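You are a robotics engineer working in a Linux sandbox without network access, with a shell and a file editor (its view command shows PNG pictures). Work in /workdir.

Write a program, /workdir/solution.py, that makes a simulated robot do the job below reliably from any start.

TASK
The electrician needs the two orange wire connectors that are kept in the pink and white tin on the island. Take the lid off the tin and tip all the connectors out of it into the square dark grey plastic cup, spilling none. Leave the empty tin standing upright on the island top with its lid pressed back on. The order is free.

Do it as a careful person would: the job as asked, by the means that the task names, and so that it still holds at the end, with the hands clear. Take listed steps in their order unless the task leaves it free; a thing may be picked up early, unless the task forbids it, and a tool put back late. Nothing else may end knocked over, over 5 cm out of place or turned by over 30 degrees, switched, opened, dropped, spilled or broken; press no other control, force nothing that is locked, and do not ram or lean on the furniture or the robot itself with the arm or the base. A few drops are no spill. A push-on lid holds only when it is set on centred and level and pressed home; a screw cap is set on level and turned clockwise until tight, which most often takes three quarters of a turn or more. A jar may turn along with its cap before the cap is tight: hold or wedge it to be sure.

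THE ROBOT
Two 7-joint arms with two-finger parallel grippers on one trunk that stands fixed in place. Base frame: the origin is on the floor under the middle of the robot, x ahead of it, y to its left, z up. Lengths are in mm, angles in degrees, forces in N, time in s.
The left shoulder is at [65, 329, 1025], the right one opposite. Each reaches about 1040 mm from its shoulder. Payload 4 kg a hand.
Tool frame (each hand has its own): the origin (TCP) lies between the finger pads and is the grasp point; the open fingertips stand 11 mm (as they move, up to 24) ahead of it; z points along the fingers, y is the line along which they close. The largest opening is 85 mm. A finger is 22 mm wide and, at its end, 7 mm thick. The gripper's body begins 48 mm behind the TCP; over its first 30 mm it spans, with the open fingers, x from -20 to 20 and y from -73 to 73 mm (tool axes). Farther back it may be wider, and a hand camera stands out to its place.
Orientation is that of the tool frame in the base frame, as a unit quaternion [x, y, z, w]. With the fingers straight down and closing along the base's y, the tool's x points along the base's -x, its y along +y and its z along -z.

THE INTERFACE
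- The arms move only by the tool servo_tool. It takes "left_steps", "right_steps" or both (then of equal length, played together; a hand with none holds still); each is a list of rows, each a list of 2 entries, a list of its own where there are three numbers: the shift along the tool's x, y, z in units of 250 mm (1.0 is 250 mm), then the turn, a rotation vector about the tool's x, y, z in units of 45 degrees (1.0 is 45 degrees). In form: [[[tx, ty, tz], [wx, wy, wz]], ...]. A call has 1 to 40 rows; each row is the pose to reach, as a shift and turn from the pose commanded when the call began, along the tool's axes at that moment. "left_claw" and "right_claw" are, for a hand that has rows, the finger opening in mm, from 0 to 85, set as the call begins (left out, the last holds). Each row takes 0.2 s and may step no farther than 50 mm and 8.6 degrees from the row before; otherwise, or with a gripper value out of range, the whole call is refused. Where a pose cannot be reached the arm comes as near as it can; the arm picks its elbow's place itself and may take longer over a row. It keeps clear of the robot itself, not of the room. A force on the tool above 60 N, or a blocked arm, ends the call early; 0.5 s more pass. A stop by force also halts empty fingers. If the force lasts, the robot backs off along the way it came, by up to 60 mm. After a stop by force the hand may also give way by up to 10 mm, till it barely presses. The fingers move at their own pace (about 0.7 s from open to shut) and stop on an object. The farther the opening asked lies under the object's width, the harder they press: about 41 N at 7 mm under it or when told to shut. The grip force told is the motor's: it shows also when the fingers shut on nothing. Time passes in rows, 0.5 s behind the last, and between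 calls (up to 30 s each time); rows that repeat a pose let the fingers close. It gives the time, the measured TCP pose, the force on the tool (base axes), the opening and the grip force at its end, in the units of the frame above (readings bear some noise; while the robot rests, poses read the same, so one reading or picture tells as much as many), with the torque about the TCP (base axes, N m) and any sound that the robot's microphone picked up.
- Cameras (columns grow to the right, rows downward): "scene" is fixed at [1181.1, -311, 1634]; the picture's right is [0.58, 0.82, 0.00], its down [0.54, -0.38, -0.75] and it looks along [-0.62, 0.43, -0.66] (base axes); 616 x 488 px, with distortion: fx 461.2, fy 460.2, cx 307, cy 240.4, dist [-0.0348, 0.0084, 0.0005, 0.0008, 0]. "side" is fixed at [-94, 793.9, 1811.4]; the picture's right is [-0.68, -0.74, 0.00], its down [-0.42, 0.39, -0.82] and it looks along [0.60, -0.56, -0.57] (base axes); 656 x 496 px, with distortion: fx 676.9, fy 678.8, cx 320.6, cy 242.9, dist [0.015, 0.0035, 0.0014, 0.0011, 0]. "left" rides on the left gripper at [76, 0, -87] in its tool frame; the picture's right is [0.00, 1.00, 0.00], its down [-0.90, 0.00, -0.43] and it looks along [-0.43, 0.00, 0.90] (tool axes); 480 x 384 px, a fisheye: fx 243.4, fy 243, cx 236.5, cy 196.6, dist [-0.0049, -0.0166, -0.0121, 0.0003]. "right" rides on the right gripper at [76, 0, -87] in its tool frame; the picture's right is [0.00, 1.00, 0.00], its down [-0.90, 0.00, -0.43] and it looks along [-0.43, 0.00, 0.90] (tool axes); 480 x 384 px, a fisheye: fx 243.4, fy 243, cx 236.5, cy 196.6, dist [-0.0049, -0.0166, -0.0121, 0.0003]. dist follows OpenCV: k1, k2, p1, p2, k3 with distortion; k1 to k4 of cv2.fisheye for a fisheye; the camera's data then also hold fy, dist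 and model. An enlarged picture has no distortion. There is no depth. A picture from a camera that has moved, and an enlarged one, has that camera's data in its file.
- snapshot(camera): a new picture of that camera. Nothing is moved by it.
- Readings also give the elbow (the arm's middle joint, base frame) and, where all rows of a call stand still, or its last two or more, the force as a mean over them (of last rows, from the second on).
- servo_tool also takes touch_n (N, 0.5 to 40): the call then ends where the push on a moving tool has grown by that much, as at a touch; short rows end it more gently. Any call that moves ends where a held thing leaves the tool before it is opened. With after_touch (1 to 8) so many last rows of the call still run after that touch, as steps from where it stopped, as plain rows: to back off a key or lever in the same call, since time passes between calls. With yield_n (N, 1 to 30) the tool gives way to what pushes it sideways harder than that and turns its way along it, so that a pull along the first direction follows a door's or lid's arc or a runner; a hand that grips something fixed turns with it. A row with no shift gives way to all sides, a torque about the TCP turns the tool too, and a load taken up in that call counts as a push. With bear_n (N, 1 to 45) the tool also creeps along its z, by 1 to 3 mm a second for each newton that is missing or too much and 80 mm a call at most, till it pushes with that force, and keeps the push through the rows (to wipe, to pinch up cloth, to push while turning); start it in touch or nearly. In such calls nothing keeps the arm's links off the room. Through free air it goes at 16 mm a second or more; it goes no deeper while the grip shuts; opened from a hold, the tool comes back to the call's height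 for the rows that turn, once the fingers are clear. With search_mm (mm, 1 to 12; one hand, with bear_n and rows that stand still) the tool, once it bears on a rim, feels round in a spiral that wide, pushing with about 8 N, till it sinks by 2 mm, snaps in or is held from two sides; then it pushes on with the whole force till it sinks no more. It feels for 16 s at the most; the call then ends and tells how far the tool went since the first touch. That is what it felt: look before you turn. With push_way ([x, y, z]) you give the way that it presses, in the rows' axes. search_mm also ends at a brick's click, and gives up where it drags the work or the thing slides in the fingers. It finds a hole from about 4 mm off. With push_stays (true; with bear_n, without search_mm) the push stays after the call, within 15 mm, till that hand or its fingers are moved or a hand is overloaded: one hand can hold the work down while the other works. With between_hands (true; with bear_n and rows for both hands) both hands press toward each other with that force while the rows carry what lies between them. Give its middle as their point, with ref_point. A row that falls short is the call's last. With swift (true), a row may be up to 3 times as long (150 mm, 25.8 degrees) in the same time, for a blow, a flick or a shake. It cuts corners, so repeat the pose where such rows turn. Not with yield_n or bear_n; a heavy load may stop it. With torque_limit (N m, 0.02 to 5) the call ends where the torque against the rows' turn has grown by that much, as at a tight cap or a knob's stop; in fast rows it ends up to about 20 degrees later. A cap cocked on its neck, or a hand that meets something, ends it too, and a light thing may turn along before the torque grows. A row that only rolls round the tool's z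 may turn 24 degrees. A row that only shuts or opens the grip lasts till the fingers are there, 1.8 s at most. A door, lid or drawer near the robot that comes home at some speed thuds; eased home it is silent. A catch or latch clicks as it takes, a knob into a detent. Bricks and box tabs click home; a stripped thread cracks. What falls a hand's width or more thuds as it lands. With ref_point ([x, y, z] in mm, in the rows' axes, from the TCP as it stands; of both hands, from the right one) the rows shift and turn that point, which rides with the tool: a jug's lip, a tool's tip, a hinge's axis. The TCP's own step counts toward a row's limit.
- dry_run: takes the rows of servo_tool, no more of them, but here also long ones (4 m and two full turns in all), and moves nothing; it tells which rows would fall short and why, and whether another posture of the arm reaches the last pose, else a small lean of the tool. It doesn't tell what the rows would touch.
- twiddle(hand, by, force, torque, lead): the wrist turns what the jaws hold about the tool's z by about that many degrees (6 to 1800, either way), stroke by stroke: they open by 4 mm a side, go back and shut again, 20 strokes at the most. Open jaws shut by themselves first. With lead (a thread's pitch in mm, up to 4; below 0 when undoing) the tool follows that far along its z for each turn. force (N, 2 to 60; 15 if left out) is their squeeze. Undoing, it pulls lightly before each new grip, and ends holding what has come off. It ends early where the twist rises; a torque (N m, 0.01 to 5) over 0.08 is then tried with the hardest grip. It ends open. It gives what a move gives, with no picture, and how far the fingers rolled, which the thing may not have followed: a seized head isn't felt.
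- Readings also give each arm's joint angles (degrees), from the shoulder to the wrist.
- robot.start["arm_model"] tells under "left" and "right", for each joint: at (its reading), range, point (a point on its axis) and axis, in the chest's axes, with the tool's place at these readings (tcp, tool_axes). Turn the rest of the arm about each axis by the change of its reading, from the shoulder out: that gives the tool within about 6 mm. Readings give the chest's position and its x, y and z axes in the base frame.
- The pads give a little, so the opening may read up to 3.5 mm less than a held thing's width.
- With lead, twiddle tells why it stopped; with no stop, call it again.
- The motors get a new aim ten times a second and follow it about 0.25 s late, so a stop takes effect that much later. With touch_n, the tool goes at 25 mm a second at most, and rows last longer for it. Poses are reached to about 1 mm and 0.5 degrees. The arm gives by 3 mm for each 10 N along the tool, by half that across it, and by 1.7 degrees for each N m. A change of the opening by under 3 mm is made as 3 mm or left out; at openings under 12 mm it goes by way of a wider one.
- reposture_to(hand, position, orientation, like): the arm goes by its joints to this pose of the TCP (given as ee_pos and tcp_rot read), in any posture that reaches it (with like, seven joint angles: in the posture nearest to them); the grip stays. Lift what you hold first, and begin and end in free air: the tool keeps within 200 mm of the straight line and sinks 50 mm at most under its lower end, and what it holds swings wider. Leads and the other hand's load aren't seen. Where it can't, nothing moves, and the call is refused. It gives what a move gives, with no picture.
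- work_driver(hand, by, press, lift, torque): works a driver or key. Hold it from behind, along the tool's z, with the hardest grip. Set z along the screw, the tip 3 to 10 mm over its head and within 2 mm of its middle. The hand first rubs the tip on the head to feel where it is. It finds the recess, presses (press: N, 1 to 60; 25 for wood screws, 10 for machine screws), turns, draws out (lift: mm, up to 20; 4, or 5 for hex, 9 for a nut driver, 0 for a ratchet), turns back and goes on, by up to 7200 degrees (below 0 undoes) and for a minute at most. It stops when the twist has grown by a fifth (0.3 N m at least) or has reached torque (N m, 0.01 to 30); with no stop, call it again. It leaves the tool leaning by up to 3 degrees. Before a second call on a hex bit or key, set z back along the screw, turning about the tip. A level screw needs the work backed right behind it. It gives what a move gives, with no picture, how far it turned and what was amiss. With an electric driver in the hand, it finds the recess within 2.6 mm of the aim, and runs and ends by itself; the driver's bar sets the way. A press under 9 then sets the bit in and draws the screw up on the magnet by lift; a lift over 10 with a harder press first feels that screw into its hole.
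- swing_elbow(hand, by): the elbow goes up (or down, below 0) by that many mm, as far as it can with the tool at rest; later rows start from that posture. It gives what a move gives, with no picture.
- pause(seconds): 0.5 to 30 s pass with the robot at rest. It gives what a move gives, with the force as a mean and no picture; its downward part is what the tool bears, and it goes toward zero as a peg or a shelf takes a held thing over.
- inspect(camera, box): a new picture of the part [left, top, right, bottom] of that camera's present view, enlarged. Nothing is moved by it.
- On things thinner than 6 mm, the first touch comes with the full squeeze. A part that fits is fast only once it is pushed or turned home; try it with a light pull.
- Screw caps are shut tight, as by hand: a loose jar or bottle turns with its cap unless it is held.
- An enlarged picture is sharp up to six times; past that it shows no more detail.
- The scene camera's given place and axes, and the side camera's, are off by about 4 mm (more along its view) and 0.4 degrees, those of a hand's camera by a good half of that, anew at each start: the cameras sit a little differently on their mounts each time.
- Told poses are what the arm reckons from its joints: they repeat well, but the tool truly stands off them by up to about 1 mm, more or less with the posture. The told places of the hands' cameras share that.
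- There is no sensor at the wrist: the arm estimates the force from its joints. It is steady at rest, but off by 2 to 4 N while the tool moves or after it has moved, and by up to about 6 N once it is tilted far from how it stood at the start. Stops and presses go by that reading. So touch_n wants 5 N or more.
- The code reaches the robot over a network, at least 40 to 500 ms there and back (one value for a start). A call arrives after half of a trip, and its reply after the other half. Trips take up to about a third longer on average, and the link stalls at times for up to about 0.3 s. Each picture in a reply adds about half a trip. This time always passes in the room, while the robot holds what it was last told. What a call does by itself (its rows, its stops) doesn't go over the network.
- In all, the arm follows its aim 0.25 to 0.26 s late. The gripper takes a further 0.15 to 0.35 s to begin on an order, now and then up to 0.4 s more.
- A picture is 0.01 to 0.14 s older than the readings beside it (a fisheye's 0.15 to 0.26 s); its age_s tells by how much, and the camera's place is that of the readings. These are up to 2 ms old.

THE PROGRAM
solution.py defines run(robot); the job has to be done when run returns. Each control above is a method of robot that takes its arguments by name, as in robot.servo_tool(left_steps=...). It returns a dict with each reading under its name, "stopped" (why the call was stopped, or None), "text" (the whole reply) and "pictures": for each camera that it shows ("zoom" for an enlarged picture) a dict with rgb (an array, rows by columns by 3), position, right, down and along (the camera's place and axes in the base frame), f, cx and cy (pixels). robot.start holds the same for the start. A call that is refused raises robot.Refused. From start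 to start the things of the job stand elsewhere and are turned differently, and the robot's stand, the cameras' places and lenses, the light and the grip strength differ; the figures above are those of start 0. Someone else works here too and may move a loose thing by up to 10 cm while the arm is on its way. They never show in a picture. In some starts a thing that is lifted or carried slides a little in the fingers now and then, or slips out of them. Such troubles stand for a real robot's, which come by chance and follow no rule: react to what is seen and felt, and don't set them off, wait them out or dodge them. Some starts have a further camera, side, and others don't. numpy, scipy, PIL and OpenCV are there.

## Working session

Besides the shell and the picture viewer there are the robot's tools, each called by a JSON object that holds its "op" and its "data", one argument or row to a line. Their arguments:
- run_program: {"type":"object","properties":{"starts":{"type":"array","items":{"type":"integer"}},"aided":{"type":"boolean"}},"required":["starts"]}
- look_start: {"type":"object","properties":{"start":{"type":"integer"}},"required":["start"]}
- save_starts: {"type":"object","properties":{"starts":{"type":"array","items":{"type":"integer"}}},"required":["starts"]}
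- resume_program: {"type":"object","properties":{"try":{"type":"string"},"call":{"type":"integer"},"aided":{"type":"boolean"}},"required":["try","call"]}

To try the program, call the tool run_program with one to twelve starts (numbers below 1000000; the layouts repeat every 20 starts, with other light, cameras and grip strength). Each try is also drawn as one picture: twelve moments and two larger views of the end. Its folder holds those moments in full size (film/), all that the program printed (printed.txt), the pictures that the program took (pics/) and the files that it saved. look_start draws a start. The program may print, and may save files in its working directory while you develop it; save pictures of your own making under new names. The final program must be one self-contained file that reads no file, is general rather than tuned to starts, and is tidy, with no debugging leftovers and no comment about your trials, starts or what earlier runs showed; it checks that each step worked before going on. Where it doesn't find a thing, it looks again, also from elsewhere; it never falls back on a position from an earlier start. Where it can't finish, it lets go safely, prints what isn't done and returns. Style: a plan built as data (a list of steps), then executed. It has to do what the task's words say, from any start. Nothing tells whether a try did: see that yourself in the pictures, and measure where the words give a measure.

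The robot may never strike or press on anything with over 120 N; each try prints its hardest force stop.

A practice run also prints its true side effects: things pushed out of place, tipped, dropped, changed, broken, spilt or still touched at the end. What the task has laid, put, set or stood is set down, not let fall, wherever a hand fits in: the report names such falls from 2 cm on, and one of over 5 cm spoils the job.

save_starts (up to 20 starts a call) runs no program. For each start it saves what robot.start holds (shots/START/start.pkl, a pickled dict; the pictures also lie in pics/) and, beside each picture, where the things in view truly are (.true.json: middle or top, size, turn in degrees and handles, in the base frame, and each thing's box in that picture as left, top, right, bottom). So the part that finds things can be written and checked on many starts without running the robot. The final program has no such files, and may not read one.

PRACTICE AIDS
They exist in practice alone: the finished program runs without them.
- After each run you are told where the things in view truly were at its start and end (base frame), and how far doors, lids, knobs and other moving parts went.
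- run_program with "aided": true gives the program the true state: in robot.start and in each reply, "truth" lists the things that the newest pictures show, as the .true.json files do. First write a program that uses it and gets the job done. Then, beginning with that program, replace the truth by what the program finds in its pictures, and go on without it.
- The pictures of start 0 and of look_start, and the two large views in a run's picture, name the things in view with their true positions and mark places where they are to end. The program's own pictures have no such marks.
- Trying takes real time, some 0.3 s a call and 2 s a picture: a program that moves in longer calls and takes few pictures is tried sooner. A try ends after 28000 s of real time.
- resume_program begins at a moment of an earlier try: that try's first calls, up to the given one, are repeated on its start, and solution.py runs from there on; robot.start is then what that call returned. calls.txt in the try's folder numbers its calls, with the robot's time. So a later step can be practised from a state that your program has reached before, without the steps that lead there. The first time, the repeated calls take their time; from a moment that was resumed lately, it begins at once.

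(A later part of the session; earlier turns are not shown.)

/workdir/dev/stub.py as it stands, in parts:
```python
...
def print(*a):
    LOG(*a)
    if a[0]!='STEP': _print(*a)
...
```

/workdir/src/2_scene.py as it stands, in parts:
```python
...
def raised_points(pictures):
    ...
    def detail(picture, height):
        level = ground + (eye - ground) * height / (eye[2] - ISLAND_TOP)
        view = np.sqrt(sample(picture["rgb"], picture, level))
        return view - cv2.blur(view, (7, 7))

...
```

```bash
cd /workdir && cat src/5_job.py src/6_plan.py
```

```text
# ---------------------------------------------------------------------------- the job

Pour = namedtuple("Pour", "face dip posture azimuth side height")


class Job:
    """What is known of the things, and the steps that act on them."""

    def __init__(self, robot):
        self.rig = Rig(robot)
        self.eyes = Eyes(self.rig)
        self.worker = self.helper = self.room = self.bare = None
        self.tin = self.cup = None
        self.lid = None  # its pose while it lies on the island
        self.carried = self.grip = None  # the shape in the worker's hand, and its pose in the tool frame
        self.hold_azimuth = self.pour = None
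        self.surveyed = self.sure = self.poured = self.pressed = False
        self.covered = True

    # ------------------------------------------------------------------ getting about

    def things(self, *without):
        known = {"tin": (self.tin, SHUT_TIN), "lid": (self.lid, LID), "cup": (self.cup, CUP)}
        return [thing for name, thing in known.items() if thing[0] is not None and name not in without]

    def other(self, hand):
        return "left" if hand == "right" else "right"

    def cost(self, hand, track, *without):
        """How awkward and how tight a track of joints is; the things named are left out."""
        if track is None:
            return np.inf
        arm = self.rig.arms[hand]
        return arm.strain(track) + crowding(self.room.gap(arm.balls(track), self.things(*without)))

    def best_posture(self, hand, pose, way_out=(), without=()):
        """Cost, and joints at the end of `way_out`, of the best posture that reaches `pose`."""
        arm, now = self.rig.arms[hand], self.rig.joints(hand)
        path = [pose] + subdivide([pose, *way_out], 45, 10)
        options = [(np.inf, None)]
        for q in arm.postures(pose):
            track = arm.follow(path, q)
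            if track is not None:
                options.append((self.cost(hand, track, *without) + np.abs(track[-1] - now).max() / 5, track[-1]))
        return min(options, key=lambda option: option[0])

    def travel(self, hand, pose, q):
        """Bring the empty hand to `pose` in a posture like `q`, over whatever is in the way."""
        rig, arm = self.rig, self.rig.arms[hand]
        now, others = rig.joints(hand), rig.balls(self.other(hand))
        room_needed = min(45.0, self.room.gap(arm.balls([now, q]), self.things()) - 6)
        arm_needed = min(30.0, ball_gap(arm.balls([now, q]), others) - 6)
        for height in (0, HIGH - 100, HIGH - 50, HIGH, HIGH + 60):
            path = arm.sweep([now, arm.lifted(now, height), arm.lifted(q, height), q])[:-1] + [pose]
            track = arm.follow(path, now)
            if track is None or np.abs(track[-1] - q)[4:].max() > 0.8:
                continue
            swept = arm.balls(track)
            if self.room.gap(swept, self.things()) >= room_needed and ball_gap(swept, others) >= arm_needed:
                stopped = rig.glide(hand, simplified(path))
                if stopped and "fell short" not in stopped:
                    raise Trouble(stopped)
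                if not stopped and np.abs(rig.joints(hand) - q)[4:].max() < 1.2:
                    return
                break
        self.rise(hand)
        above = arm.lifted(q, HIGH)
        rig.reposture(hand, arm.forward(above)[0], above)
        rig.move(hand, simplified(arm.sweep([above, q])[:-1] + [pose]))

    def rise(self, hand):
        """Take a hand that is clear of things up to the height for travel."""
        arm, now = self.rig.arms[hand], self.rig.joints(hand)
        path = arm.sweep([now, arm.lifted(now, HIGH)])
        if path:
            self.rig.move(hand, simplified(path))

    def look_down(self, point, short=0.0):
        """Put the worker's camera at `point`, or up to `short` nearer to the shoulder."""
        azimuth = azimuth_of(point - self.rig.arms[self.worker].shoulder)
        options = []
        for back, dip, lift in product(sorted({0.0, short / 2, short}), (78, 62, 48), (0, 50)):
            pose = eye_over(point - back * heading(azimuth) + lift * UP, azimuth, dip)
            cost, q = self.best_posture(self.worker, pose)
            options.append((cost + (78 - dip) / 15 + back / 30 + lift / 25, pose, q))
            if options[-1][0] < 0.7:
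                break
        cost, pose, q = min(options, key=lambda option: option[0])
        if q is None:
            raise Trouble("the place is too far away to look at")
        self.travel(self.worker, pose, q)

    def examine(self, shape, guess):
        """The pose of a thing that stands near `guess`, seen from above; None if it is not there."""
        for _ in range(3):
            self.look_down(guess.p + (shape.height + 210) * UP, short=50)
            found = self.eyes.locate(self.worker, shape, guess, reach=130)
            if found is None or flat_distance(found.p, guess.p) < 30:
                return found
            guess = found
        return guess

    def find(self, shape, guess):
        found = self.examine(shape, guess)
        if found is None:
            raise Trouble(f"the {shape.name} was not found")
        return found

    def check_place(self, shape, expected, tolerance):
        """Measure a thing from where the worker is; it must still stand about where expected."""
        found = self.eyes.locate(self.worker, shape, expected, reach=40)
        if found is None or flat_distance(found.p, expected.p) > tolerance or \
                abs(nearest_face(found, expected.yaw) - expected.yaw) > tolerance:
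            raise Trouble(f"the {shape.name} is not where it was")
        return standing(*found.p[:2], nearest_face(found, expected.yaw))

    def check_grip(self):
        """Measure how the carried thing sits in the worker's hand."""
        grip = self.rig.holds(self.worker, self.carried.width) and \
            self.eyes.in_hand(self.worker, self.carried, self.grip)
        if not grip:
            raise Trouble(f"the {self.carried.name} has slipped")
        self.grip = grip

    def park(self, hand):
        """Put a hand high and out of the other's way, its camera toward the cup."""
        shoulder = self.rig.arms[hand].shoulder
        sight = azimuth_of(self.cup.p - shoulder)
        aside = np.sign(shoulder[1])
        place = shoulder + 380 * heading(aside * max(aside * sight, -10))
        place[2] = HIGH + 30
        pose = Pose(place, hand_axes(azimuth_of(self.cup.p - place), 30))
        cost, q = self.best_posture(hand, pose)
        if q is None:
            raise Trouble(f"there is no place to rest the {hand} hand")
        self.travel(hand, pose, q)

    # ------------------------------------------------------------------ looking round

    def survey(self):
        """Find the tin and the cup roughly, and map what else stands near them."""
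        rig = self.rig
        self.tin, self.cup = self.eyes.spot()
        self.worker, self.helper = sorted(rig.arms, key=lambda hand: sum(
            flat_distance(rig.arms[hand].shoulder, thing.p) for thing in (self.tin, self.cup)))
        self.room = Room(self.tin.p)
        self.park(self.helper)
        middle = (2 * self.tin.p + self.cup.p) / 3 + 400 * UP
        outward = azimuth_of(middle - rig.arms[self.worker].shoulder)
        pictures = []
        for ahead, aside in ((-150, 0), (-50, 130), (80, 100), (0, 0), (80, -100), (-50, -130)):
            self.look_down(middle + ahead * heading(outward) + aside * heading(outward + 90), short=100)
            pictures.append(self.eyes.picture(self.worker))
        self.room = Room(self.tin.p, self.eyes.clutter(pictures, self.tin, self.cup))
        self.bare = self.eyes.bare_places(pictures, self.tin)
        self.surveyed = True

    def take_stock(self):
        """See where the cup and the tin stand, and whether the lid is on the tin or where else."""
        self.cup = self.find(CUP, self.cup)
        shape = self.eyes.dev_tin_shape()
        self.tin = self.find(shape, self.tin)
        self.covered = shape is SHUT_TIN
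        self.lid = None if self.covered else self.find(LID, self.lid or self.tin)
        self.sure = True

    # ------------------------------------------------------------------ taking the lid off

    def steady_tin(self):
        """The helper takes the tin by its waist while the worker watches from above."""
        rig, options = self.rig, []
        for azimuth, height in product(self.tin.yaw + 90 * np.arange(4), (95, 55)):
            grip = side_grip(self.tin, azimuth, HOLD_DIP)
            before = grip.shifted(-80 * grip.R[:, 2])
            waiting = before.shifted(150 * UP - 70 * heading(azimuth))
            top = lid_grip(self.tin.raised(LID_SEAT), azimuth)
            hold_cost, hold_q = self.best_posture(self.helper, grip, [before, waiting], ["tin"])
            top_cost, top_q = self.best_posture(self.worker, top, [top.raised(height)], ["tin"])
            if hold_q is not None and top_q is not None:
                apart = ball_gap(rig.arms[self.helper].balls([hold_q]), rig.arms[self.worker].balls([top_q]))
                cost = hold_cost + top_cost + crowding(apart) - height / 20
                options.append((cost, azimuth, waiting, hold_q, top.raised(height), top_q))
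        if not options:
            raise Trouble("the two hands cannot both reach the tin")
        _, self.hold_azimuth, waiting, hold_q, watch, top_q = min(options, key=lambda option: option[0])
        self.travel(self.worker, watch, top_q)
        self.travel(self.helper, waiting, hold_q)

        self.tin = self.check_place(SHUT_TIN, self.tin, 20)
        grip = side_grip(self.tin, nearest_face(self.tin, self.hold_azimuth), HOLD_DIP)
        rig.move(self.helper, [grip.shifted(-80 * grip.R[:, 2])], step=25)
        self.tin = self.check_place(SHUT_TIN, self.tin, 4)
        if rig.feel(self.helper, grip, force=8, step=5):
            raise Trouble("the helper's fingers met the tin")
        self.tin = self.check_place(SHUT_TIN, self.tin, 8)
        rig.jaws(self.helper, TIN_WIDTH - 10)
        if not rig.holds(self.helper, TIN_WIDTH):
            raise Trouble("the helper's fingers did not close on the tin")

    def grip_lid(self, lid, azimuth):
        """Lower the worker's fingers round the lid, which leaves them little room, and grip it."""
        rig, hand = self.rig, self.worker
        grip = lid_grip(lid, nearest_face(lid, azimuth))
        across, offset = grip.R[:, 1], 0.0
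        for _ in range(6):
            aim = grip.shifted(offset * across)
            rig.move(hand, [aim.raised(26)], step=15)
            unloaded = rig.moment(hand)
            if not rig.feel(hand, aim, force=8) or rig.pose(hand).p[2] < aim.p[2] + 4:
                break
            rig.stay(hand, 3, bear_n=12)
            offset += 1.5 * np.sign((rig.moment(hand) - unloaded) @ np.cross(across, UP))
        else:
            raise Trouble("the fingers did not go down round the lid")
        rig.jaws(hand, LID_WIDTH - 10)
        if not rig.holds(hand, LID_WIDTH):
            raise Trouble("the fingers did not close on the lid")
        self.grip = rig.pose(hand).inverse @ Pose(lid.p, turning(UP, nearest_face(lid, azimuth)))

    def pull_lid(self):
        rig, hand = self.rig, self.worker
        self.tin = self.check_place(SHUT_TIN, self.tin, 10)
        self.grip_lid(self.tin.raised(LID_SEAT), self.hold_azimuth)
        start = rig.pose(hand)
        rig.move(hand, [start.raised(25)], step=4)
        self.carried, self.covered = LID, False
        rig.move(hand, [start.raised(45)], step=15)
        self.check_grip()

    def lay_lid_down(self):
        rig, hand, arm = self.rig, self.worker, self.rig.arms[self.worker]
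        here, helper = rig.pose(hand), rig.balls(self.helper)
        options = []
        for place in self.bare:
            if not 135 < flat_distance(place, self.tin.p) < 300 or flat_distance(place, self.cup.p) < 150:
                continue
            down = Pose(place + LID_GRIP_HEIGHT * UP, here.R)
            over = down.raised(here.p[2] - down.p[2])
            track = arm.follow(subdivide([here, over, down], 45, 8), rig.joints(hand))
            if track is not None:
                balls = arm.balls(track[1:])
                balls = balls[balls[:, 2] - balls[:, 3] > ISLAND_TOP + 15]
                tight = min(self.room.gap(balls, self.things("tin")), ball_gap(arm.balls(track[-3:]), helper),
                            self.room.gap(arm.balls(track[-2:-1]), self.things()))
                cost = arm.strain(track) + crowding(tight) + flat_distance(place, self.tin.p) / 100
                options.append((cost, over, down))
        if not options:
            raise Trouble("there is no free place for the lid")
        _, over, down = min(options, key=lambda option: option[0])
        self.lid = standing(*down.p[:2], (down @ self.grip).yaw)
        rig.move(hand, [over, down.raised(35)], step=25)
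        if not rig.feel(hand, down.raised(-5)):
            raise Trouble("the lid did not meet the island")
        self.open_hand(30)
        rig.move(hand, [over])

    def open_hand(self, height):
        """The worker lets go of what it has set down and draws its fingers up."""
        rig, hand = self.rig, self.worker
        rig.jaws(hand, OPEN)
        self.carried = None
        rig.move(hand, [rig.pose(hand).raised(height)], step=8)

    def release_tin(self):
        rig, hand = self.rig, self.helper
        rig.jaws(hand, OPEN)
        here = rig.pose(hand)
        before = here.shifted(-80 * here.R[:, 2])
        rig.move(hand, [before], step=20)
        rig.move(hand, [before.shifted(150 * UP - 70 * heading(azimuth_of(here.R[:, 2])))])
        self.park(hand)

    # ------------------------------------------------------------------ pouring

    def pour_path(self, tin, grip, pour):
        """The tin's poses from where it stands to above the cup, and from there to fully tipped."""
        tipping = [pouring_tin(self.cup, grip, pour.azimuth, pour.side, tilt) for tilt in np.linspace(0, POUR_TILT, 15)]
        lifted = tin.raised(pour.height - tin.p[2])
        return [tin, lifted, tipping[0].raised(pour.height - tipping[0].p[2]), tipping[0]], tipping

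    def choose_pour(self):
        hand, arm = self.worker, self.rig.arms[self.worker]
        grips = []
        for face, dip in product(self.tin.yaw + 90 * np.arange(4), (25.0, 33.0)):
            tool = side_grip(self.tin, face, dip)
            for q in arm.postures(tool):
                track = arm.follow(subdivide([tool, tool.raised(1), tool.raised(130)], 45, 8), q)
                if track is not None:
                    grips.append((self.cost(hand, track, "tin") + (dip - 25) / 8, face, dip, track))
        outward = azimuth_of(self.cup.p - arm.shoulder)
        best = (np.inf, None)
        for grip_cost, face, dip, rising in sorted(grips, key=lambda option: option[0]):
            tin = standing(*self.tin.p[:2], face)
            grip = tin.inverse @ side_grip(tin, face, dip)
            for swing, side, height in product((0, -25, 25, -50, 50), (1, -1), (130, 220)):
                cost = grip_cost + abs(swing) / 50 + (height - 130) / 45
                if cost >= best[0]:
                    continue
                pour = Pour(face, dip, rising[-1], outward + swing, side, ISLAND_TOP + height)
                carrying, tipping = self.pour_path(tin, grip, pour)
                path = subdivide(carrying[1:], 40, 10) + tipping[1:]
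                track = arm.follow([pose @ grip for pose in path], rising[-1])
                if track is not None:
                    balls = np.vstack([arm.balls(track), tin_balls(path)])
                    cost += arm.strain(track) + crowding(self.room.gap(balls))
                    cost += crowding(self.room.gap(arm.balls(track), self.things("tin")), 15)
                    best = min(best, (cost, pour), key=lambda option: option[0])
        if best[1] is None:
            raise Trouble("no way to pour is within reach")
        print("pour cost", round(best[0], 1), best[1].face, best[1].dip, round(best[1].azimuth - outward), best[1].side, best[1].height)
        return best[1]

    def take_tin(self):
        rig, hand = self.rig, self.worker
        self.cup = self.find(CUP, self.cup)
        self.tin = self.find(OPEN_TIN, self.tin)
        self.pour = self.choose_pour()
        self.tin = standing(*self.tin.p[:2], self.pour.face)
        self.travel(hand, side_grip(self.tin, self.pour.face, self.pour.dip).raised(130), self.pour.posture)
        for tolerance in (20, 5):
            self.tin = self.check_place(OPEN_TIN, self.tin, tolerance)
            tool = side_grip(self.tin, self.tin.yaw, self.pour.dip)
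            rig.move(hand, [tool.raised(88)], step=15)
        if rig.feel(hand, tool, force=8, step=5):
            raise Trouble("a finger met the tin's rim")
        rig.jaws(hand, TIN_WIDTH - 10)
        if not rig.holds(hand, TIN_WIDTH):
            raise Trouble("the fingers did not close on the tin")
        self.carried, self.grip = OPEN_TIN, rig.pose(hand).inverse @ self.tin
        self.check_grip()

    def carry(self, poses, **pace):
        """Take the carried thing through `poses`."""
        self.rig.move(self.worker, [pose @ self.grip.inverse for pose in poses], **pace)

    def empty_tin(self):
        carrying, tipping = self.pour_path(self.tin, self.grip.inverse, self.pour)
        self.carry(carrying[1:2], step=15)
        self.check_grip()
        self.eyes.cup_stays(self.cup, self.helper)
        self.carry(carrying[2:] + tipping[1:7], step=25, turn=6)
        self.check_grip()
        self.eyes.cup_stays(self.cup, self.helper)
        self.carry(tipping[7:], step=15, turn=3)
        self.rig.stay(self.worker, 5)
        self.carry(tipping[-2:5:-1], step=25, turn=6)
        self.check_grip()
        self.poured = True

    def stand_tin(self):
        """Right the tin, however far it is tipped, and set it down where it stood."""
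        rig, hand = self.rig, self.worker
        now = rig.pose(hand) @ self.grip
        carrying, tipping = self.pour_path(self.tin, self.grip.inverse, self.pour)
        if flat_distance(now.p, self.tin.p) > 25:
            way_back = [pose for pose in tipping[::-1] if pose.R[2, 2] > now.R[2, 2] + 0.02]
            self.carry(way_back + (carrying[2:0:-1] if way_back else carrying[1:2]), step=25, turn=6)
            self.check_grip()
            self.carry([self.tin.raised(30)], step=20)
        if not rig.feel(hand, self.tin.raised(-12) @ self.grip.inverse, step=4):
            raise Trouble("the tin did not meet the island")
        self.open_hand(100)

    def count_connectors(self):
        self.cup = self.find(CUP, self.cup)
        self.eyes.connectors(self.worker, self.cup)
        self.tin = self.find(OPEN_TIN, self.tin)

    # ------------------------------------------------------------------ putting the lid back

    def take_lid(self):
        rig, hand = self.rig, self.worker
        options = []
        for azimuth in self.lid.yaw + 90 * np.arange(4):
            grip = lid_grip(self.lid, azimuth)
            onto = lid_grip(self.tin.raised(LID_SEAT), nearest_face(self.tin, azimuth))
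            sighting = eye_over(self.tin.p + SIGHT_HEIGHT * UP, onto.yaw)
            cost, q = self.best_posture(hand, grip.raised(35), [grip.raised(150)], ["lid"])
            options.append((cost + self.best_posture(hand, onto, [onto.raised(50), sighting], ["tin"])[0], azimuth, q))
        cost, azimuth, q = min(options, key=lambda option: option[0])
        if not np.isfinite(cost):
            raise Trouble("the lid is out of reach")
        self.lid = standing(*self.lid.p[:2], azimuth)
        self.travel(hand, lid_grip(self.lid, azimuth).raised(150), q)
        self.lid = self.check_place(LID, self.lid, 25)
        rig.move(hand, [lid_grip(self.lid, self.lid.yaw).raised(55)], step=30)
        self.lid = self.check_place(LID, self.lid, 8)
        self.grip_lid(self.lid, azimuth)
        self.carried = LID
        self.check_grip()
        self.carry([self.lid.raised(150)], step=15)
        self.check_grip()

    def set_lid_on(self):
        rig, hand = self.rig, self.worker
        self.tin = standing(*self.tin.p[:2], nearest_face(self.tin, (rig.pose(hand) @ self.grip).yaw))
        rig.move(hand, [eye_over(self.tin.p + SIGHT_HEIGHT * UP, self.tin.yaw)], step=25)
        self.tin = self.check_place(OPEN_TIN, self.tin, 20)
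        seat = self.tin.raised(LID_SEAT)
        self.carry([seat.raised(45)], step=25)
        self.check_grip()
        self.carry([seat.raised(22)], step=8)
        rig.feel(hand, seat.raised(-4) @ self.grip.inverse, step=2)
        self.open_hand(55)
        self.lid, self.covered = None, True

    def press_lid(self):
        rig, hand = self.rig, self.worker
        self.tin = self.check_place(SHUT_TIN, self.tin, 15)
        rig.jaws(hand, 0)
        top = Pose(self.tin.p + (LID_SEAT + LID_HEIGHT + 24) * UP, hand_axes(rig.pose(hand).yaw, 90))
        rig.move(hand, [top.raised(15)], step=20)
        rig.feel(hand, top.raised(-8))
        for force in (15, 30):
            rig.stay(hand, 5, bear_n=force)
        rig.glide(hand, [top.raised(15)], step=5)
        rig.move(hand, [top.raised(30)], step=10, **{f"{hand}_claw": OPEN})
        self.tin = self.check_place(SHUT_TIN, self.tin, 15)
        self.pressed = True

    # ------------------------------------------------------------------ letting go

    def let_go(self):
        """Set down whatever is held, and take both hands clear."""
        rig = self.rig
        if self.carried and rig.holds(self.worker, self.carried.width):
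            self.lay_lid_down() if self.carried is LID else self.stand_tin()
        if self.worker:
            low = ISLAND_TOP + TIN_HEIGHT + 45 - rig.pose(self.worker).p[2]
            if low > 0 or rig.opening(self.worker) < OPEN - 2:
                self.open_hand(max(low, 0.0))
            self.rise(self.worker)
            if rig.pose(self.helper).p[2] < ISLAND_TOP + TIN_HEIGHT:
                self.release_tin()


def simplified(path):
    """`path` without the poses that lie too close to the one before them."""
    kept = [path[0]]
    for pose, following in zip(path[1:], path[2:]):
        distance, angle = kept[-1].gap_to(following)
        if distance > 38 or angle > 7:
            kept.append(pose)
    return kept[1:] + [path[-1]]


# ---------------------------------------------------------------------------- the plan

Stage = namedtuple("Stage", "goal done steps")

PLAN = [
    Stage("survey the island", lambda job: job.surveyed, [Job.survey]),
    Stage("find the tin, its lid and the cup", lambda job: job.sure, [Job.take_stock]),
    Stage("take the lid off", lambda job: job.poured or not job.covered,
          [Job.steady_tin, Job.pull_lid, Job.lay_lid_down, Job.release_tin]),
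    Stage("tip the connectors into the cup", lambda job: job.poured,
          [Job.take_tin, Job.empty_tin, Job.stand_tin, Job.count_connectors]),
    Stage("set the lid on the empty tin", lambda job: job.poured and job.covered, [Job.take_lid, Job.set_lid_on]),
    Stage("press the lid home", lambda job: job.pressed, [Job.press_lid, Job.let_go]),
]
MOST_TROUBLES = 4


def run(robot):
    """Carry out the first stage that is not done, till none is left; after a trouble, look afresh."""
    job, troubles = Job(robot), 0
    while troubles <= MOST_TROUBLES:
        stage = next((stage for stage in PLAN if not stage.done(job)), None)
        if stage is None:
            print("Done: the connectors are in the cup and the tin stands shut.")
            return
        try:
            for step in stage.steps:
                print("STEP", step.__name__)
                step(job)
        except Trouble as trouble:
            print(f"Could not {stage.goal}: {trouble}")
            troubles += 1
            job.sure = False
            job.let_go()
    print("Not done: " + "; ".join(stage.goal for stage in PLAN if not stage.done(job)))
```

```bash
cd /workdir && cat dev/stub.py dev/mock.py dev/vis.py dev/t12.py dev/survey_probe.py dev/recs.py; ls runs
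```

```text
import pickle
Shape=namedtuple('Shape','name height width')
MOCK=False
CUP=Shape('cup',85,110);SHUT_TIN=Shape('shut tin',116,82);OPEN_TIN=Shape('open tin',113,74);LID=Shape('lid',18,82)
def project(c,P):
    P=np.asarray(P,float); d=P-c['position']
    x,y,z=d@c['right'],d@c['down'],d@c['along']
    k=c.get('dist'); m=c.get('model')
    if m=='fisheye':
        r=np.hypot(x,y); t=np.arctan2(r,z); t2=t*t
        s=t*(1+t2*(k[0]+t2*(k[1]+t2*(k[2]+t2*k[3]))))/np.maximum(r,1e-9); u,v=x*s,y*s
    else: u,v=x/z,y/z
    return np.stack([c['f']*u+c['cx'],c.get('fy',c['f'])*v+c['cy']],-1)
TRUTH={}; CONN=[]; N=[0]
_print=print
def LOG(*a):
    if not MOCK:
        with open('log.txt','a') as f: _print(*a,file=f)
def print(*a):
    LOG(*a)
    if a[0]!='STEP': _print(*a)
_call=Rig.call
def call(self,control,**a):
    h0='left' if 'left_steps' in a else 'right'
    before=self.pose(h0)
    r=_call(self,control,**a)
    if control=='servo_tool' and not MOCK:
        t,w=a[h0+'_steps'][-1]; D=Pose(np.array(t)*250,Rotation.from_rotvec(np.array(w)*45,degrees=True).as_matrix())
        now=self.pose(h0)
        with open('servo.pkl','ab') as f: pickle.dump((h0,before.p,before.R,D.p,D.R,now.p,now.R,r['stopped'],[k for k in a if 'steps' not in k]),f)
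    if control=='reposture_to' and not MOCK:
        with open('servo.pkl','ab') as f: pickle.dump(None,f)
    t=r.get('truth',[])
    for x in t: TRUTH[x['name']]=x
    if control in('servo_tool','reposture_to'):
        h='left' if ('left_steps' in a or a.get('hand')=='left') else 'right'
        o={k:v for k,v in a.items() if 'steps' not in k and k not in('position','orientation','like','hand')}
        s=' '.join(f"{x['name'][-3:]}{[int(v) for v in x['centre']]}y{x['yaw']:.0f}t{x['tilt']}".replace(' ','') for x in t if x['name'] in('tea tin','lid','parts cup') or 'conn' in x['name'])
        LOG(f"  {r['time_s']} {control[:3]} {h[0]} {o or ''} p={r[h+'_ee_pos']} F={r[h+'_ft_force']} M={r[h+'_moment']} w={r[h+'_gripper_width']} q={np.round(r[h+'_joint angles']).astype(int).tolist()} {(r['stopped'] or '')[15:90]} {r.get('heard','')} | {s}".replace(', ',','))
    return r
Rig.call=call
def true_pose(name):
    t=TRUTH[name]; return standing(t['centre'][0],t['centre'][1],t['yaw'],t['foot_top_z'][0])
NAMES={'cup':'parts cup','shut tin':'tea tin','open tin':'tea tin','lid':'lid'}
class Eyes:
    def __init__(s,rig):
        s.rig=rig
        for x in rig.readings['truth']: TRUTH[x['name']]=x
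    def save(s,kind,hand,**d):
        if MOCK: return
        N[0]+=1; P=s.rig.pose(hand)
        pickle.dump(dict(kind=kind,hand=hand,tool=(P.p,P.R),opening=s.rig.opening(hand),truth=dict(TRUTH),**d),open(f'rec{N[0]:02d}_{kind}.pkl','wb'))
    def dev_tin_shape(s): return SHUT_TIN if TRUTH['lid']['centre'][2]>980 else OPEN_TIN
    def spot(s): return true_pose('tea tin'),true_pose('parts cup')
    def picture(s,hand):
        p=s.rig.snapshot(hand); s.save('survey',hand,pic=p); return p
    def clutter(s,pictures,tin,cup):
        pts=[]
        for n,t in TRUTH.items():
            if n in('glue bottle',): pts+=[(t['centre'][0],t['centre'][1],1075)]+[tuple(standing(*t['centre'][:2],t['yaw']).carry((x,0,130))) for x in(-25,0,25)]
            if n=='tape measure': pts+=[tuple(standing(*t['centre'][:2],t['yaw']).carry((x,y,78))) for x in(-25,0,25) for y in (-15,15)]
        return pts
    def bare_places(s,pictures,tin):
        I=standing(*TRUTH['island top']['top'][:2],TRUTH['island top']['yaw']-90)
        out=[I.carry((x,y,0)) for x in range(-480,-200,30) for y in range(140,600,30)]
        return [p for p in out if flat_distance(p,TRUTH['glue bottle']['centre'])>110 and flat_distance(p,I.carry((-207,439,0)))>110]
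    def locate(s,hand,shape,guess,reach):
        p=s.rig.snapshot(hand); g=true_pose(NAMES[shape.name])
        z=None if shape is CUP or reach>100 or N[0]%3 else s.rig.enlarge(hand,p,g.carry(np.vstack([rounded_square(52,20,h) for h in(0,shape.height)])))
        s.save('locate',hand,pic=p,zoom=z,shape=shape.name,guess=(guess.p,guess.R))
        return standing(*true_pose(NAMES[shape.name]).p[:2],true_pose(NAMES[shape.name]).yaw)
    def in_hand(s,hand,shape,grip):
        p=s.rig.snapshot(hand); T=s.rig.pose(hand)
        s.save('inhand',hand,pic=p,shape=shape.name,grip=(grip.p,grip.R))
        if shape is LID:
            t=TRUTH['lid']; now=T@grip
            return T.inverse@Pose(np.array(t['centre'])-9*UP,now.R)
        t=TRUTH['tea tin']
        if np.linalg.norm((T@grip).carry((0,0,56.5))-t['centre'])>14: return None
        return grip
    def cup_stays(s,cup,helper):
        d={}
        return
    def connectors(s,hand,cup):
        p=s.rig.snapshot(hand); z=s.rig.enlarge(hand,p,cup.carry(rounded_square(45,10,0)))
        s.save('conn',hand,pic=p,zoom=z)
"""Kinematic mock of the robot, for reach and clearance checks."""
import pickle,glob,json,sys,time,numpy as np
from scipy.spatial.transform import Rotation
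def load_src():
    src=''.join(open(f'/workdir/src/{n}').read() for n in('1_geometry.py','3_rig.py','4_room.py','5_job.py','6_plan.py'))+open('/workdir/dev/stub.py').read()
    G={'__name__':'sol'}; exec(compile(src,'sol','exec'),G); open('/tmp/sol.py','w').write(src); G['MOCK']=True; return G
G=load_src(); Pose,standing,UP=G['Pose'],G['standing'],G['UP']
S=G['Shape']
class Robot:
    class Refused(Exception): pass
    def __init__(s,k,rng=None):
        s.start=pickle.load(open(f'/workdir/shots/{k}/start.pkl','rb'))
        T={}
        for f in glob.glob(f'/workdir/shots/{k}/pics/*.true.json'):
            d=json.load(open(f))
            for x in (d if isinstance(d,list) else d.get('things',[])): T[x['name']]=x
        s.T=T; P=lambda n:standing(*T[n]['centre'][:2],T[n]['yaw'])
        s.tin,s.cup=P('tea tin'),P('parts cup')
        I=standing(*T['island top']['top'][:2],T['island top']['yaw']-90)
        s.glue=I@standing(-312,427,0,0); s.tape=I@standing(-207,439,0,0); s.glue.p[2]=s.tape.p[2]=890
        if rng is not None:
            while 1:
                d=rng.uniform(50,100)*G['heading'](rng.uniform(0,360)); t,c=s.tin,s.cup
                if rng.random()<.6: t=t.shifted(d).spun(rng.uniform(-20,20))
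                else: c=c.shifted(d)
                fd=G['flat_distance']
                if fd(t.p,c.p)>135 and min(fd(a.p,b.p) for a in(t,c) for b in(s.glue,s.tape))>110 and I.inverse.carry(t.p)[0]>-500 and I.inverse.carry(t.p)[1]>95: break
            s.tin,s.cup=t,c
        s.lid=s.tin.raised(98)
        s.arms={h:G['ArmModel'](s.start,h) for h in('left','right')}
        s.q={h:np.radians(s.start[h+'_joint angles']) for h in s.arms}; s.w={h:85.2 for h in s.arms}; s.held={h:None for h in s.arms}
        s.t=0; s.gap=1e9; s.agap=1e9; s.repost=0; s.calls=0; s.short=0; s.margin=1e9
        s.start=dict(s.start,**s.reply())
    def reply(s,stopped=None):
        r={'stopped':stopped,'text':'','time_s':round(s.t,1)}
        for h in s.arms:
            P=s.arms[h].forward(s.q[h])[0]
            r.update({h+'_ee_pos':P.p.round(1).tolist(),h+'_tcp_rot':Rotation.from_matrix(P.R).as_quat(),h+'_joint angles':np.degrees(s.q[h]),h+'_gripper_width':s.w[h],h+'_finger_force':40 if s.held[h] else 0,h+'_moment':[0,0,0],h+'_ft_force':[0,0,0]})
        e=lambda n,P,h:dict(name=n,centre=P.carry((0,0,h/2)),yaw=P.yaw,tilt=0,foot_top_z=[P.p[2],0])
        r['truth']=[e('tea tin',s.tin,113),e('lid',s.lid,18),e('parts cup',s.cup,85),e('glue bottle',s.glue,185),e('tape measure',s.tape,78),s.T['island top']]
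        return r
    def check(s,h):
        b=s.arms[h].balls([s.q[h]]); R=G['Room'].__new__(G['Room']); R.corner=np.zeros(3); R.field=np.full((2,2,2),1e4)
        b=b[b[:,2]-b[:,3]>905]
        g=R.gap(b,[(s.glue,S('',130,60)),(s.glue,S('',185,24)),(s.tape,S('',78,70)),(s.cup,S('',85,110))])
        if g<s.gap: s.gap=g; s.where=(round(s.t),h,s.arms[h].forward(s.q[h])[0].p.round())
        s.agap=min(s.agap,G['ball_gap'](b,s.arms['left' if h=='right' else 'right'].balls([s.q['left' if h=='right' else 'right']])))
        s.margin=min(s.margin,np.degrees(np.minimum(s.q[h]-s.arms[h].low,s.arms[h].high-s.q[h]).min()))
    def servo_tool(s,touch_n=None,bear_n=None,**a):
        h='left' if 'left_steps' in a else 'right'; arm=s.arms[h]; P0=arm.forward(s.q[h])[0]; s.calls+=1
        c=a.get(h+'_claw')
        if c is not None:
            s.held[h]=None; s.w[h]=c+.2
            if 50<c<80:
                n='lid' if np.linalg.norm(P0.p-s.lid.p)<20 else 'tin' if np.linalg.norm(P0.p-s.tin.p-56*UP)<25 else None
                if n: s.held[h]=(n,P0.inverse@getattr(s,n)); s.w[h]=81.6 if n=='lid' else 73.5
        last=P0
        assert len(a[h+'_steps'])<=40
        for t,w in a[h+'_steps']:
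            P=P0@Pose(np.array(t)*250,Rotation.from_rotvec(np.array(w)*45,degrees=True).as_matrix()); s.t+=.2
            d,an=last.gap_to(P); assert d<=50 and an<=8.6,(d,an); last=P
            q=arm.solve(P,s.q[h],40)
            if q is None: s.short+=1; break
            s.q[h]=q; s.check(h)
            if s.held[h]:
                n,g=s.held[h]; N=P@g; floor=988 if n=='lid' and G['flat_distance'](N.p,s.tin.p)<10 else 890
                if touch_n and N.p[2]<floor-1: N.p[2]=floor; setattr(s,n,N); s.t+=.5; return s.reply('force')
                setattr(s,n,N)
        s.t+=.7
        return s.reply()
    def reposture_to(s,hand,position,orientation,like):
        q=s.arms[hand].solve(Pose(position,Rotation.from_quat(orientation).as_matrix()),np.radians(like),50)
        if q is None: raise s.Refused('no')
        for b in np.linspace(s.q[hand],q,30): s.q[hand]=b; s.check(hand)
        s.t+=8; s.repost+=1; return s.reply()
    def snapshot(s,camera):
        s.t+=.4; return dict(s.reply(),pictures={camera:s.start['pictures']['scene']})
    def inspect(s,camera,box): return dict(s.reply(),pictures={'zoom':None})
if __name__=='__main__':
    seed=int(sys.argv[1])
    for k in (map(int,sys.argv[2:]) if sys.argv[2:] else range(20)):
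        r=Robot(k,np.random.default_rng(seed*100+k) if seed else None); t=time.time(); G['TRUTH'].clear()
        print('== layout',k,r.tin.p[:2].round(),round(r.tin.yaw),r.cup.p[:2].round())
        try: G['run'](r)
        except G['Trouble'] as e: print('CRASH',e)
        print(f"   t={r.t:.0f} cpu={time.time()-t:.0f} calls={r.calls} repost={r.repost} short={r.short} gap={r.gap:.0f}@{r.where} armgap={r.agap:.0f} jm={r.margin:.0f}",flush=True)
import sys,time; sys.path.insert(0,'/workdir/dev')
from recs import *
from montage import montage
import os
for _n in ('1_geometry.py','2_outlines.py','2_scene.py'):
    if os.path.exists('/workdir/src/'+_n): exec(compile(open('/workdir/src/'+_n).read(),_n,'exec'))
np.set_printoptions(precision=1,suppress=True,linewidth=200)
SH={s.name:s for s in(LID,SHUT_TIN,OPEN_TIN,CUP)}
NM={'cup':'parts cup','shut tin':'tea tin','open tin':'tea tin','lid':'lid'}
def tpose(r):
    t=r['truth'][NM[r['shape']]]
    if r['shape']=='shut tin': t=dict(r['truth']['lid'],foot_top_z=[890])
    return standing(*t['centre'][:2],t['yaw'],890)
def calib(run):
    S=list(recs('runs/'+run,'survey')); return pad_offset([r['pic'] for r in S],Pose(*S[-1]['tool']))
def fixed(pic,off): return dict(pic,position=pic['position']-off*pic['right'])
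def draw(pic,shape,pose,scale=2,crop=True):
    im=cv2.resize(pic['rgb'],None,fx=scale,fy=scale,interpolation=cv2.INTER_CUBIC)
    px=(project(pic,pose.carry(shape.outline(pose,pic)))+.5)*scale-.5
    px=px[np.isfinite(px).all(1)]
    for u,v in px: cv2.circle(im,(int(u*8),int(v*8)),9,(0,255,0),-1,cv2.LINE_AA,3)
    if crop and len(px):
        c=(px.min(0)+px.max(0))/2; h=int(np.ptp(px,axis=0).max()*.62)
        im=cv2.getRectSubPix(im,(2*h,2*h),tuple(map(float,c)))
    return im
from vis import *
import warnings; warnings.simplefilter('ignore')
class Room: TALLEST=240
import vis; vis.Room=Room
ims=[];lab=[]
for f in sorted(glob.glob('runs/010*/survey.pkl')):
    S,T=pickle.load(open(f,'rb')); P=without_hand(sum(S,[])); mid=np.array(T['tea tin']['centre'])
    for k in range(4):
        t=time.time(); pts=raised_points(P[3*k:3*k+3]); t=time.time()-t
        im=np.nan_to_num(sample(P[3*k]['rgb'],P[3*k],island_grid(mid,440,2))).astype(np.uint8)
        for p in pts[np.argsort(pts[:,2])]:
            c=cv2.applyColorMap(np.uint8([[(p[2]-890)/240*255]]),cv2.COLORMAP_JET)[0,0][::-1]
            cv2.circle(im,(int((p[1]-mid[1]+440)/2),int((p[0]-mid[0]+440)/2)),1,tuple(map(int,c)),-1)
        g=T['glue bottle']['centre']; near=pts[np.hypot(*(pts[:,:2]-g[:2]).T)<20]
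        ims.append(im[::-1,::-1].copy()); lab.append(f"{f[9:16]} {len(pts)} {t:.1f}s top {near[:,2].max() if len(near) else 0} eye {P[3*k]['position'].round()}")
montage(ims,'dev/m1.png',4,400,lab)
import pickle
def run(robot):
    job=Job.__new__(Job); job.rig=rig=Rig(robot); job.lid=job.cup=None
    job.tin=pink_places(list(robot.start['pictures'].values()))[0]
    T={x['name']:x for x in robot.start['truth']}
    job.cup=standing(*T['parts cup']['centre'][:2])
    job.worker,job.helper=sorted(rig.arms,key=lambda h:flat_distance(rig.arms[h].shoulder,job.tin.p))
    job.room=Room(job.tin.p); job.park(job.helper); h=job.worker; eyes=Eyes(rig,h)
    out=azimuth_of(job.tin.p-rig.arms[h].shoulder); S=[]
    for place in (job.tin.p-90*heading(out)+130*heading(out+90),job.tin.p-90*heading(out)-130*heading(out+90),job.tin.p-40*heading(out),(job.tin.p+job.cup.p)/2):
        job.look_down(place+440*UP,short=100); P=rig.pose(h); pics=[eyes.picture()]; a=P.yaw
        for d in (-55*heading(a),55*heading(a+90)-10*heading(a)):
            rig.move(h,[P.shifted(d)],step=25); pics.append(eyes.picture())
        S.append(pics)
    for x in rig.readings['truth']: T[x['name']]=x
    pickle.dump((S,T),open('survey.pkl','wb'))
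import pickle,glob,os
def recs(pattern='runs/0*',kind=None,shape=None):
    for f in sorted(glob.glob(f'/workdir/{pattern}/rec*.pkl')):
        if kind and kind not in os.path.basename(f): continue
        r=pickle.load(open(f,'rb'))
        if shape and r.get('shape') not in shape: continue
        r['run']=f.split('/')[-2]; r['n']=int(os.path.basename(f)[3:].split('_')[0]); r['name']=f"{r['run'][1:3]}s{r['run'][9:]}:{r['n']}"
        yield r
002_start0
003_start0
004_start0
005_start0
006_start6
007_start23
008_start21
008_start27
009_start20
009_start25
009_start33
009_start36
009_start38
009_start43
010_start40
010_start47
010_start49
010_start63
```

View /workdir/dev/m1.png

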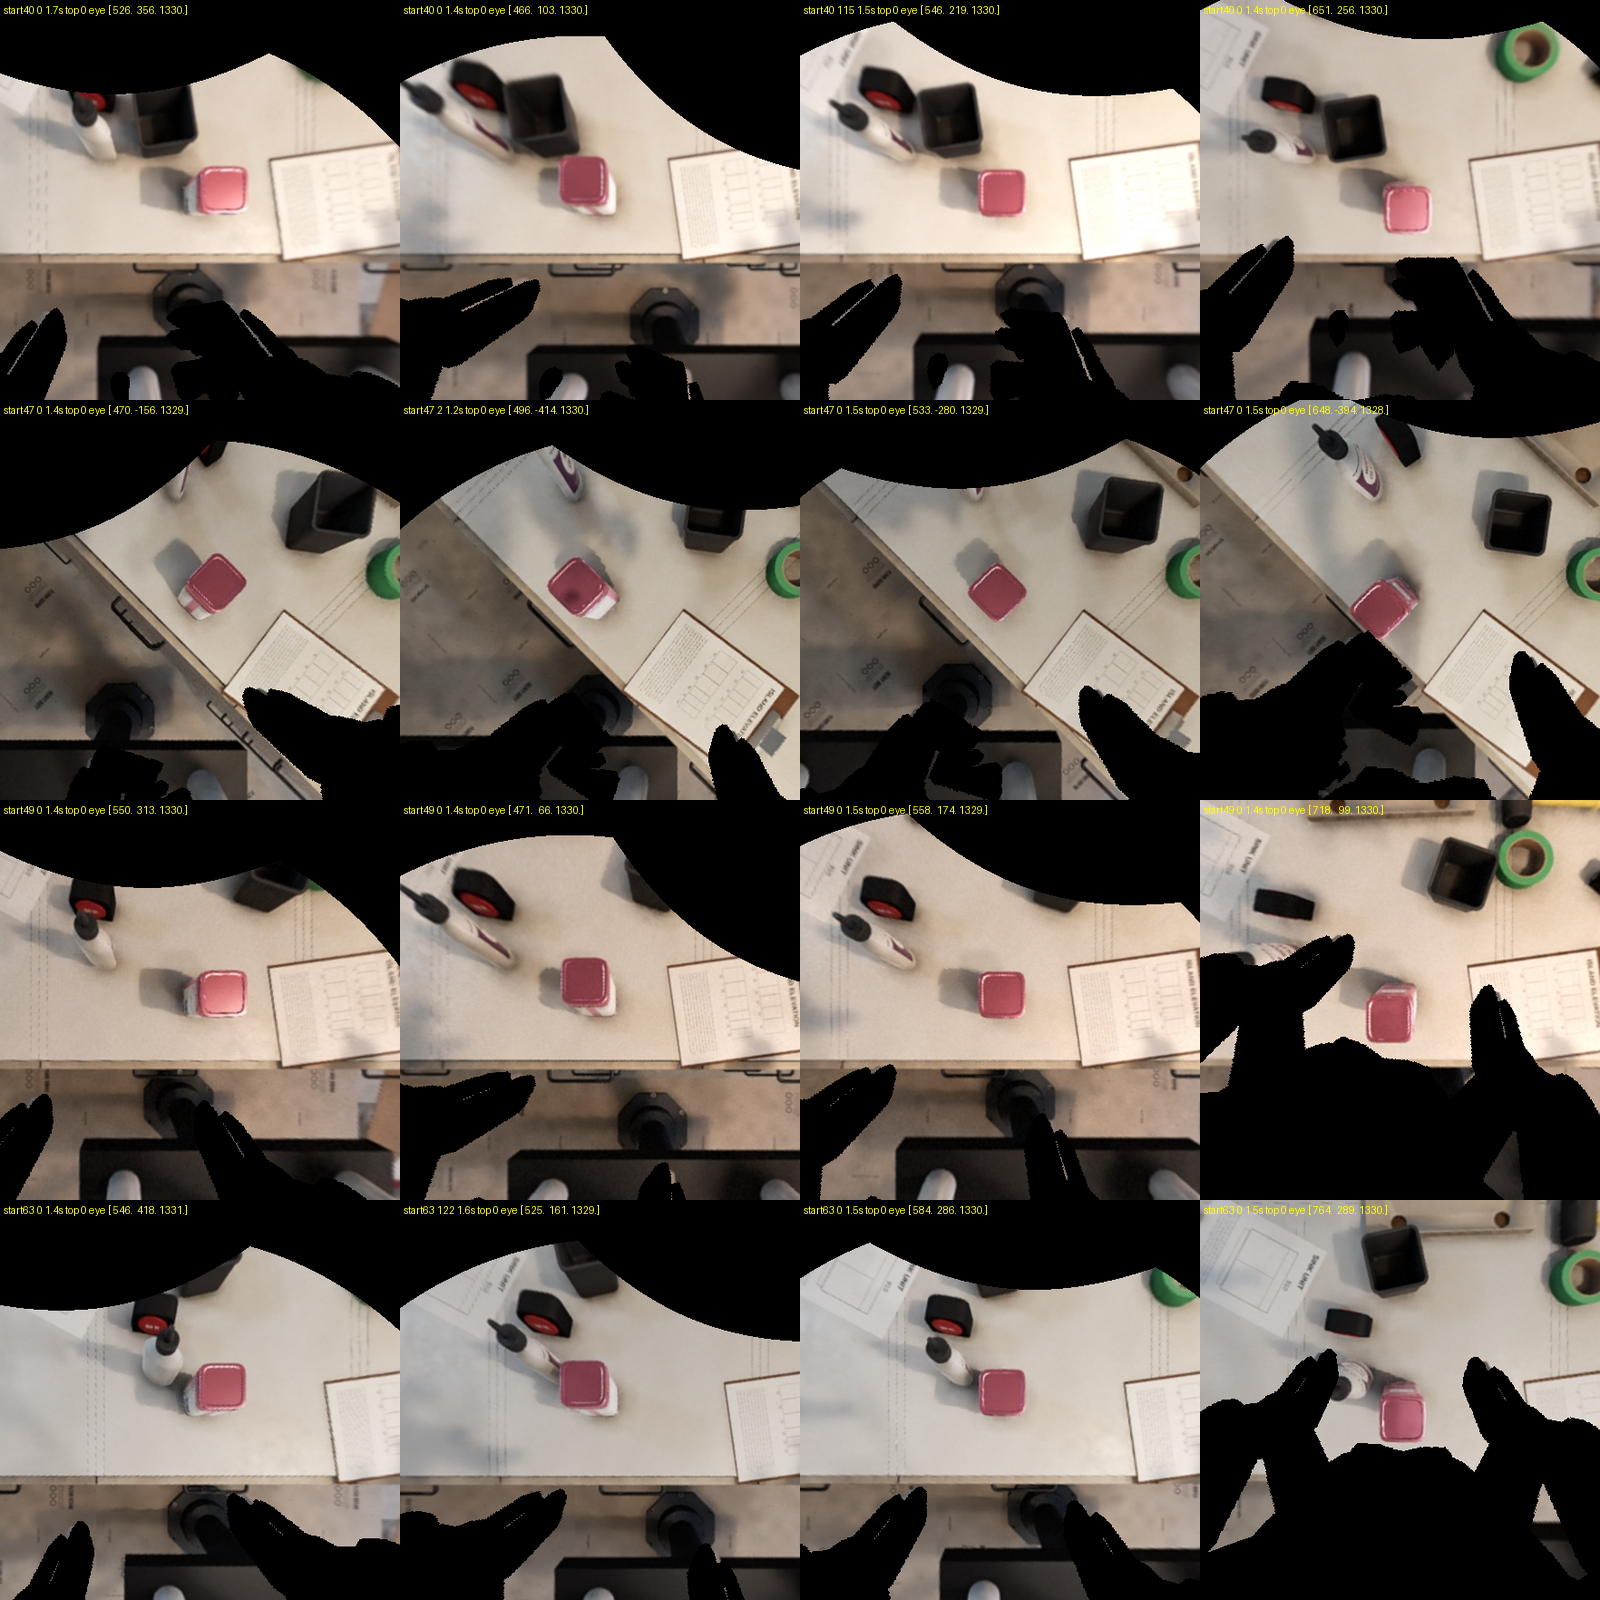

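```bash
cd /workdir && python - <<'E'
import cv2,numpy as np
a=np.ones((50,50,3),np.float32); a[5,5]=np.nan
print(np.isnan(cv2.blur(a,(7,7))).mean(), np.isnan(cv2.GaussianBlur(a,(7,7),2)).mean())
E
sed -i 's/return view - cv2.blur(view, (7, 7))/return view - cv2.GaussianBlur(view, (7, 7), 2.5)/' src/2_scene.py && python dev/t12.py
```

```text
0.9216 0.0196
```

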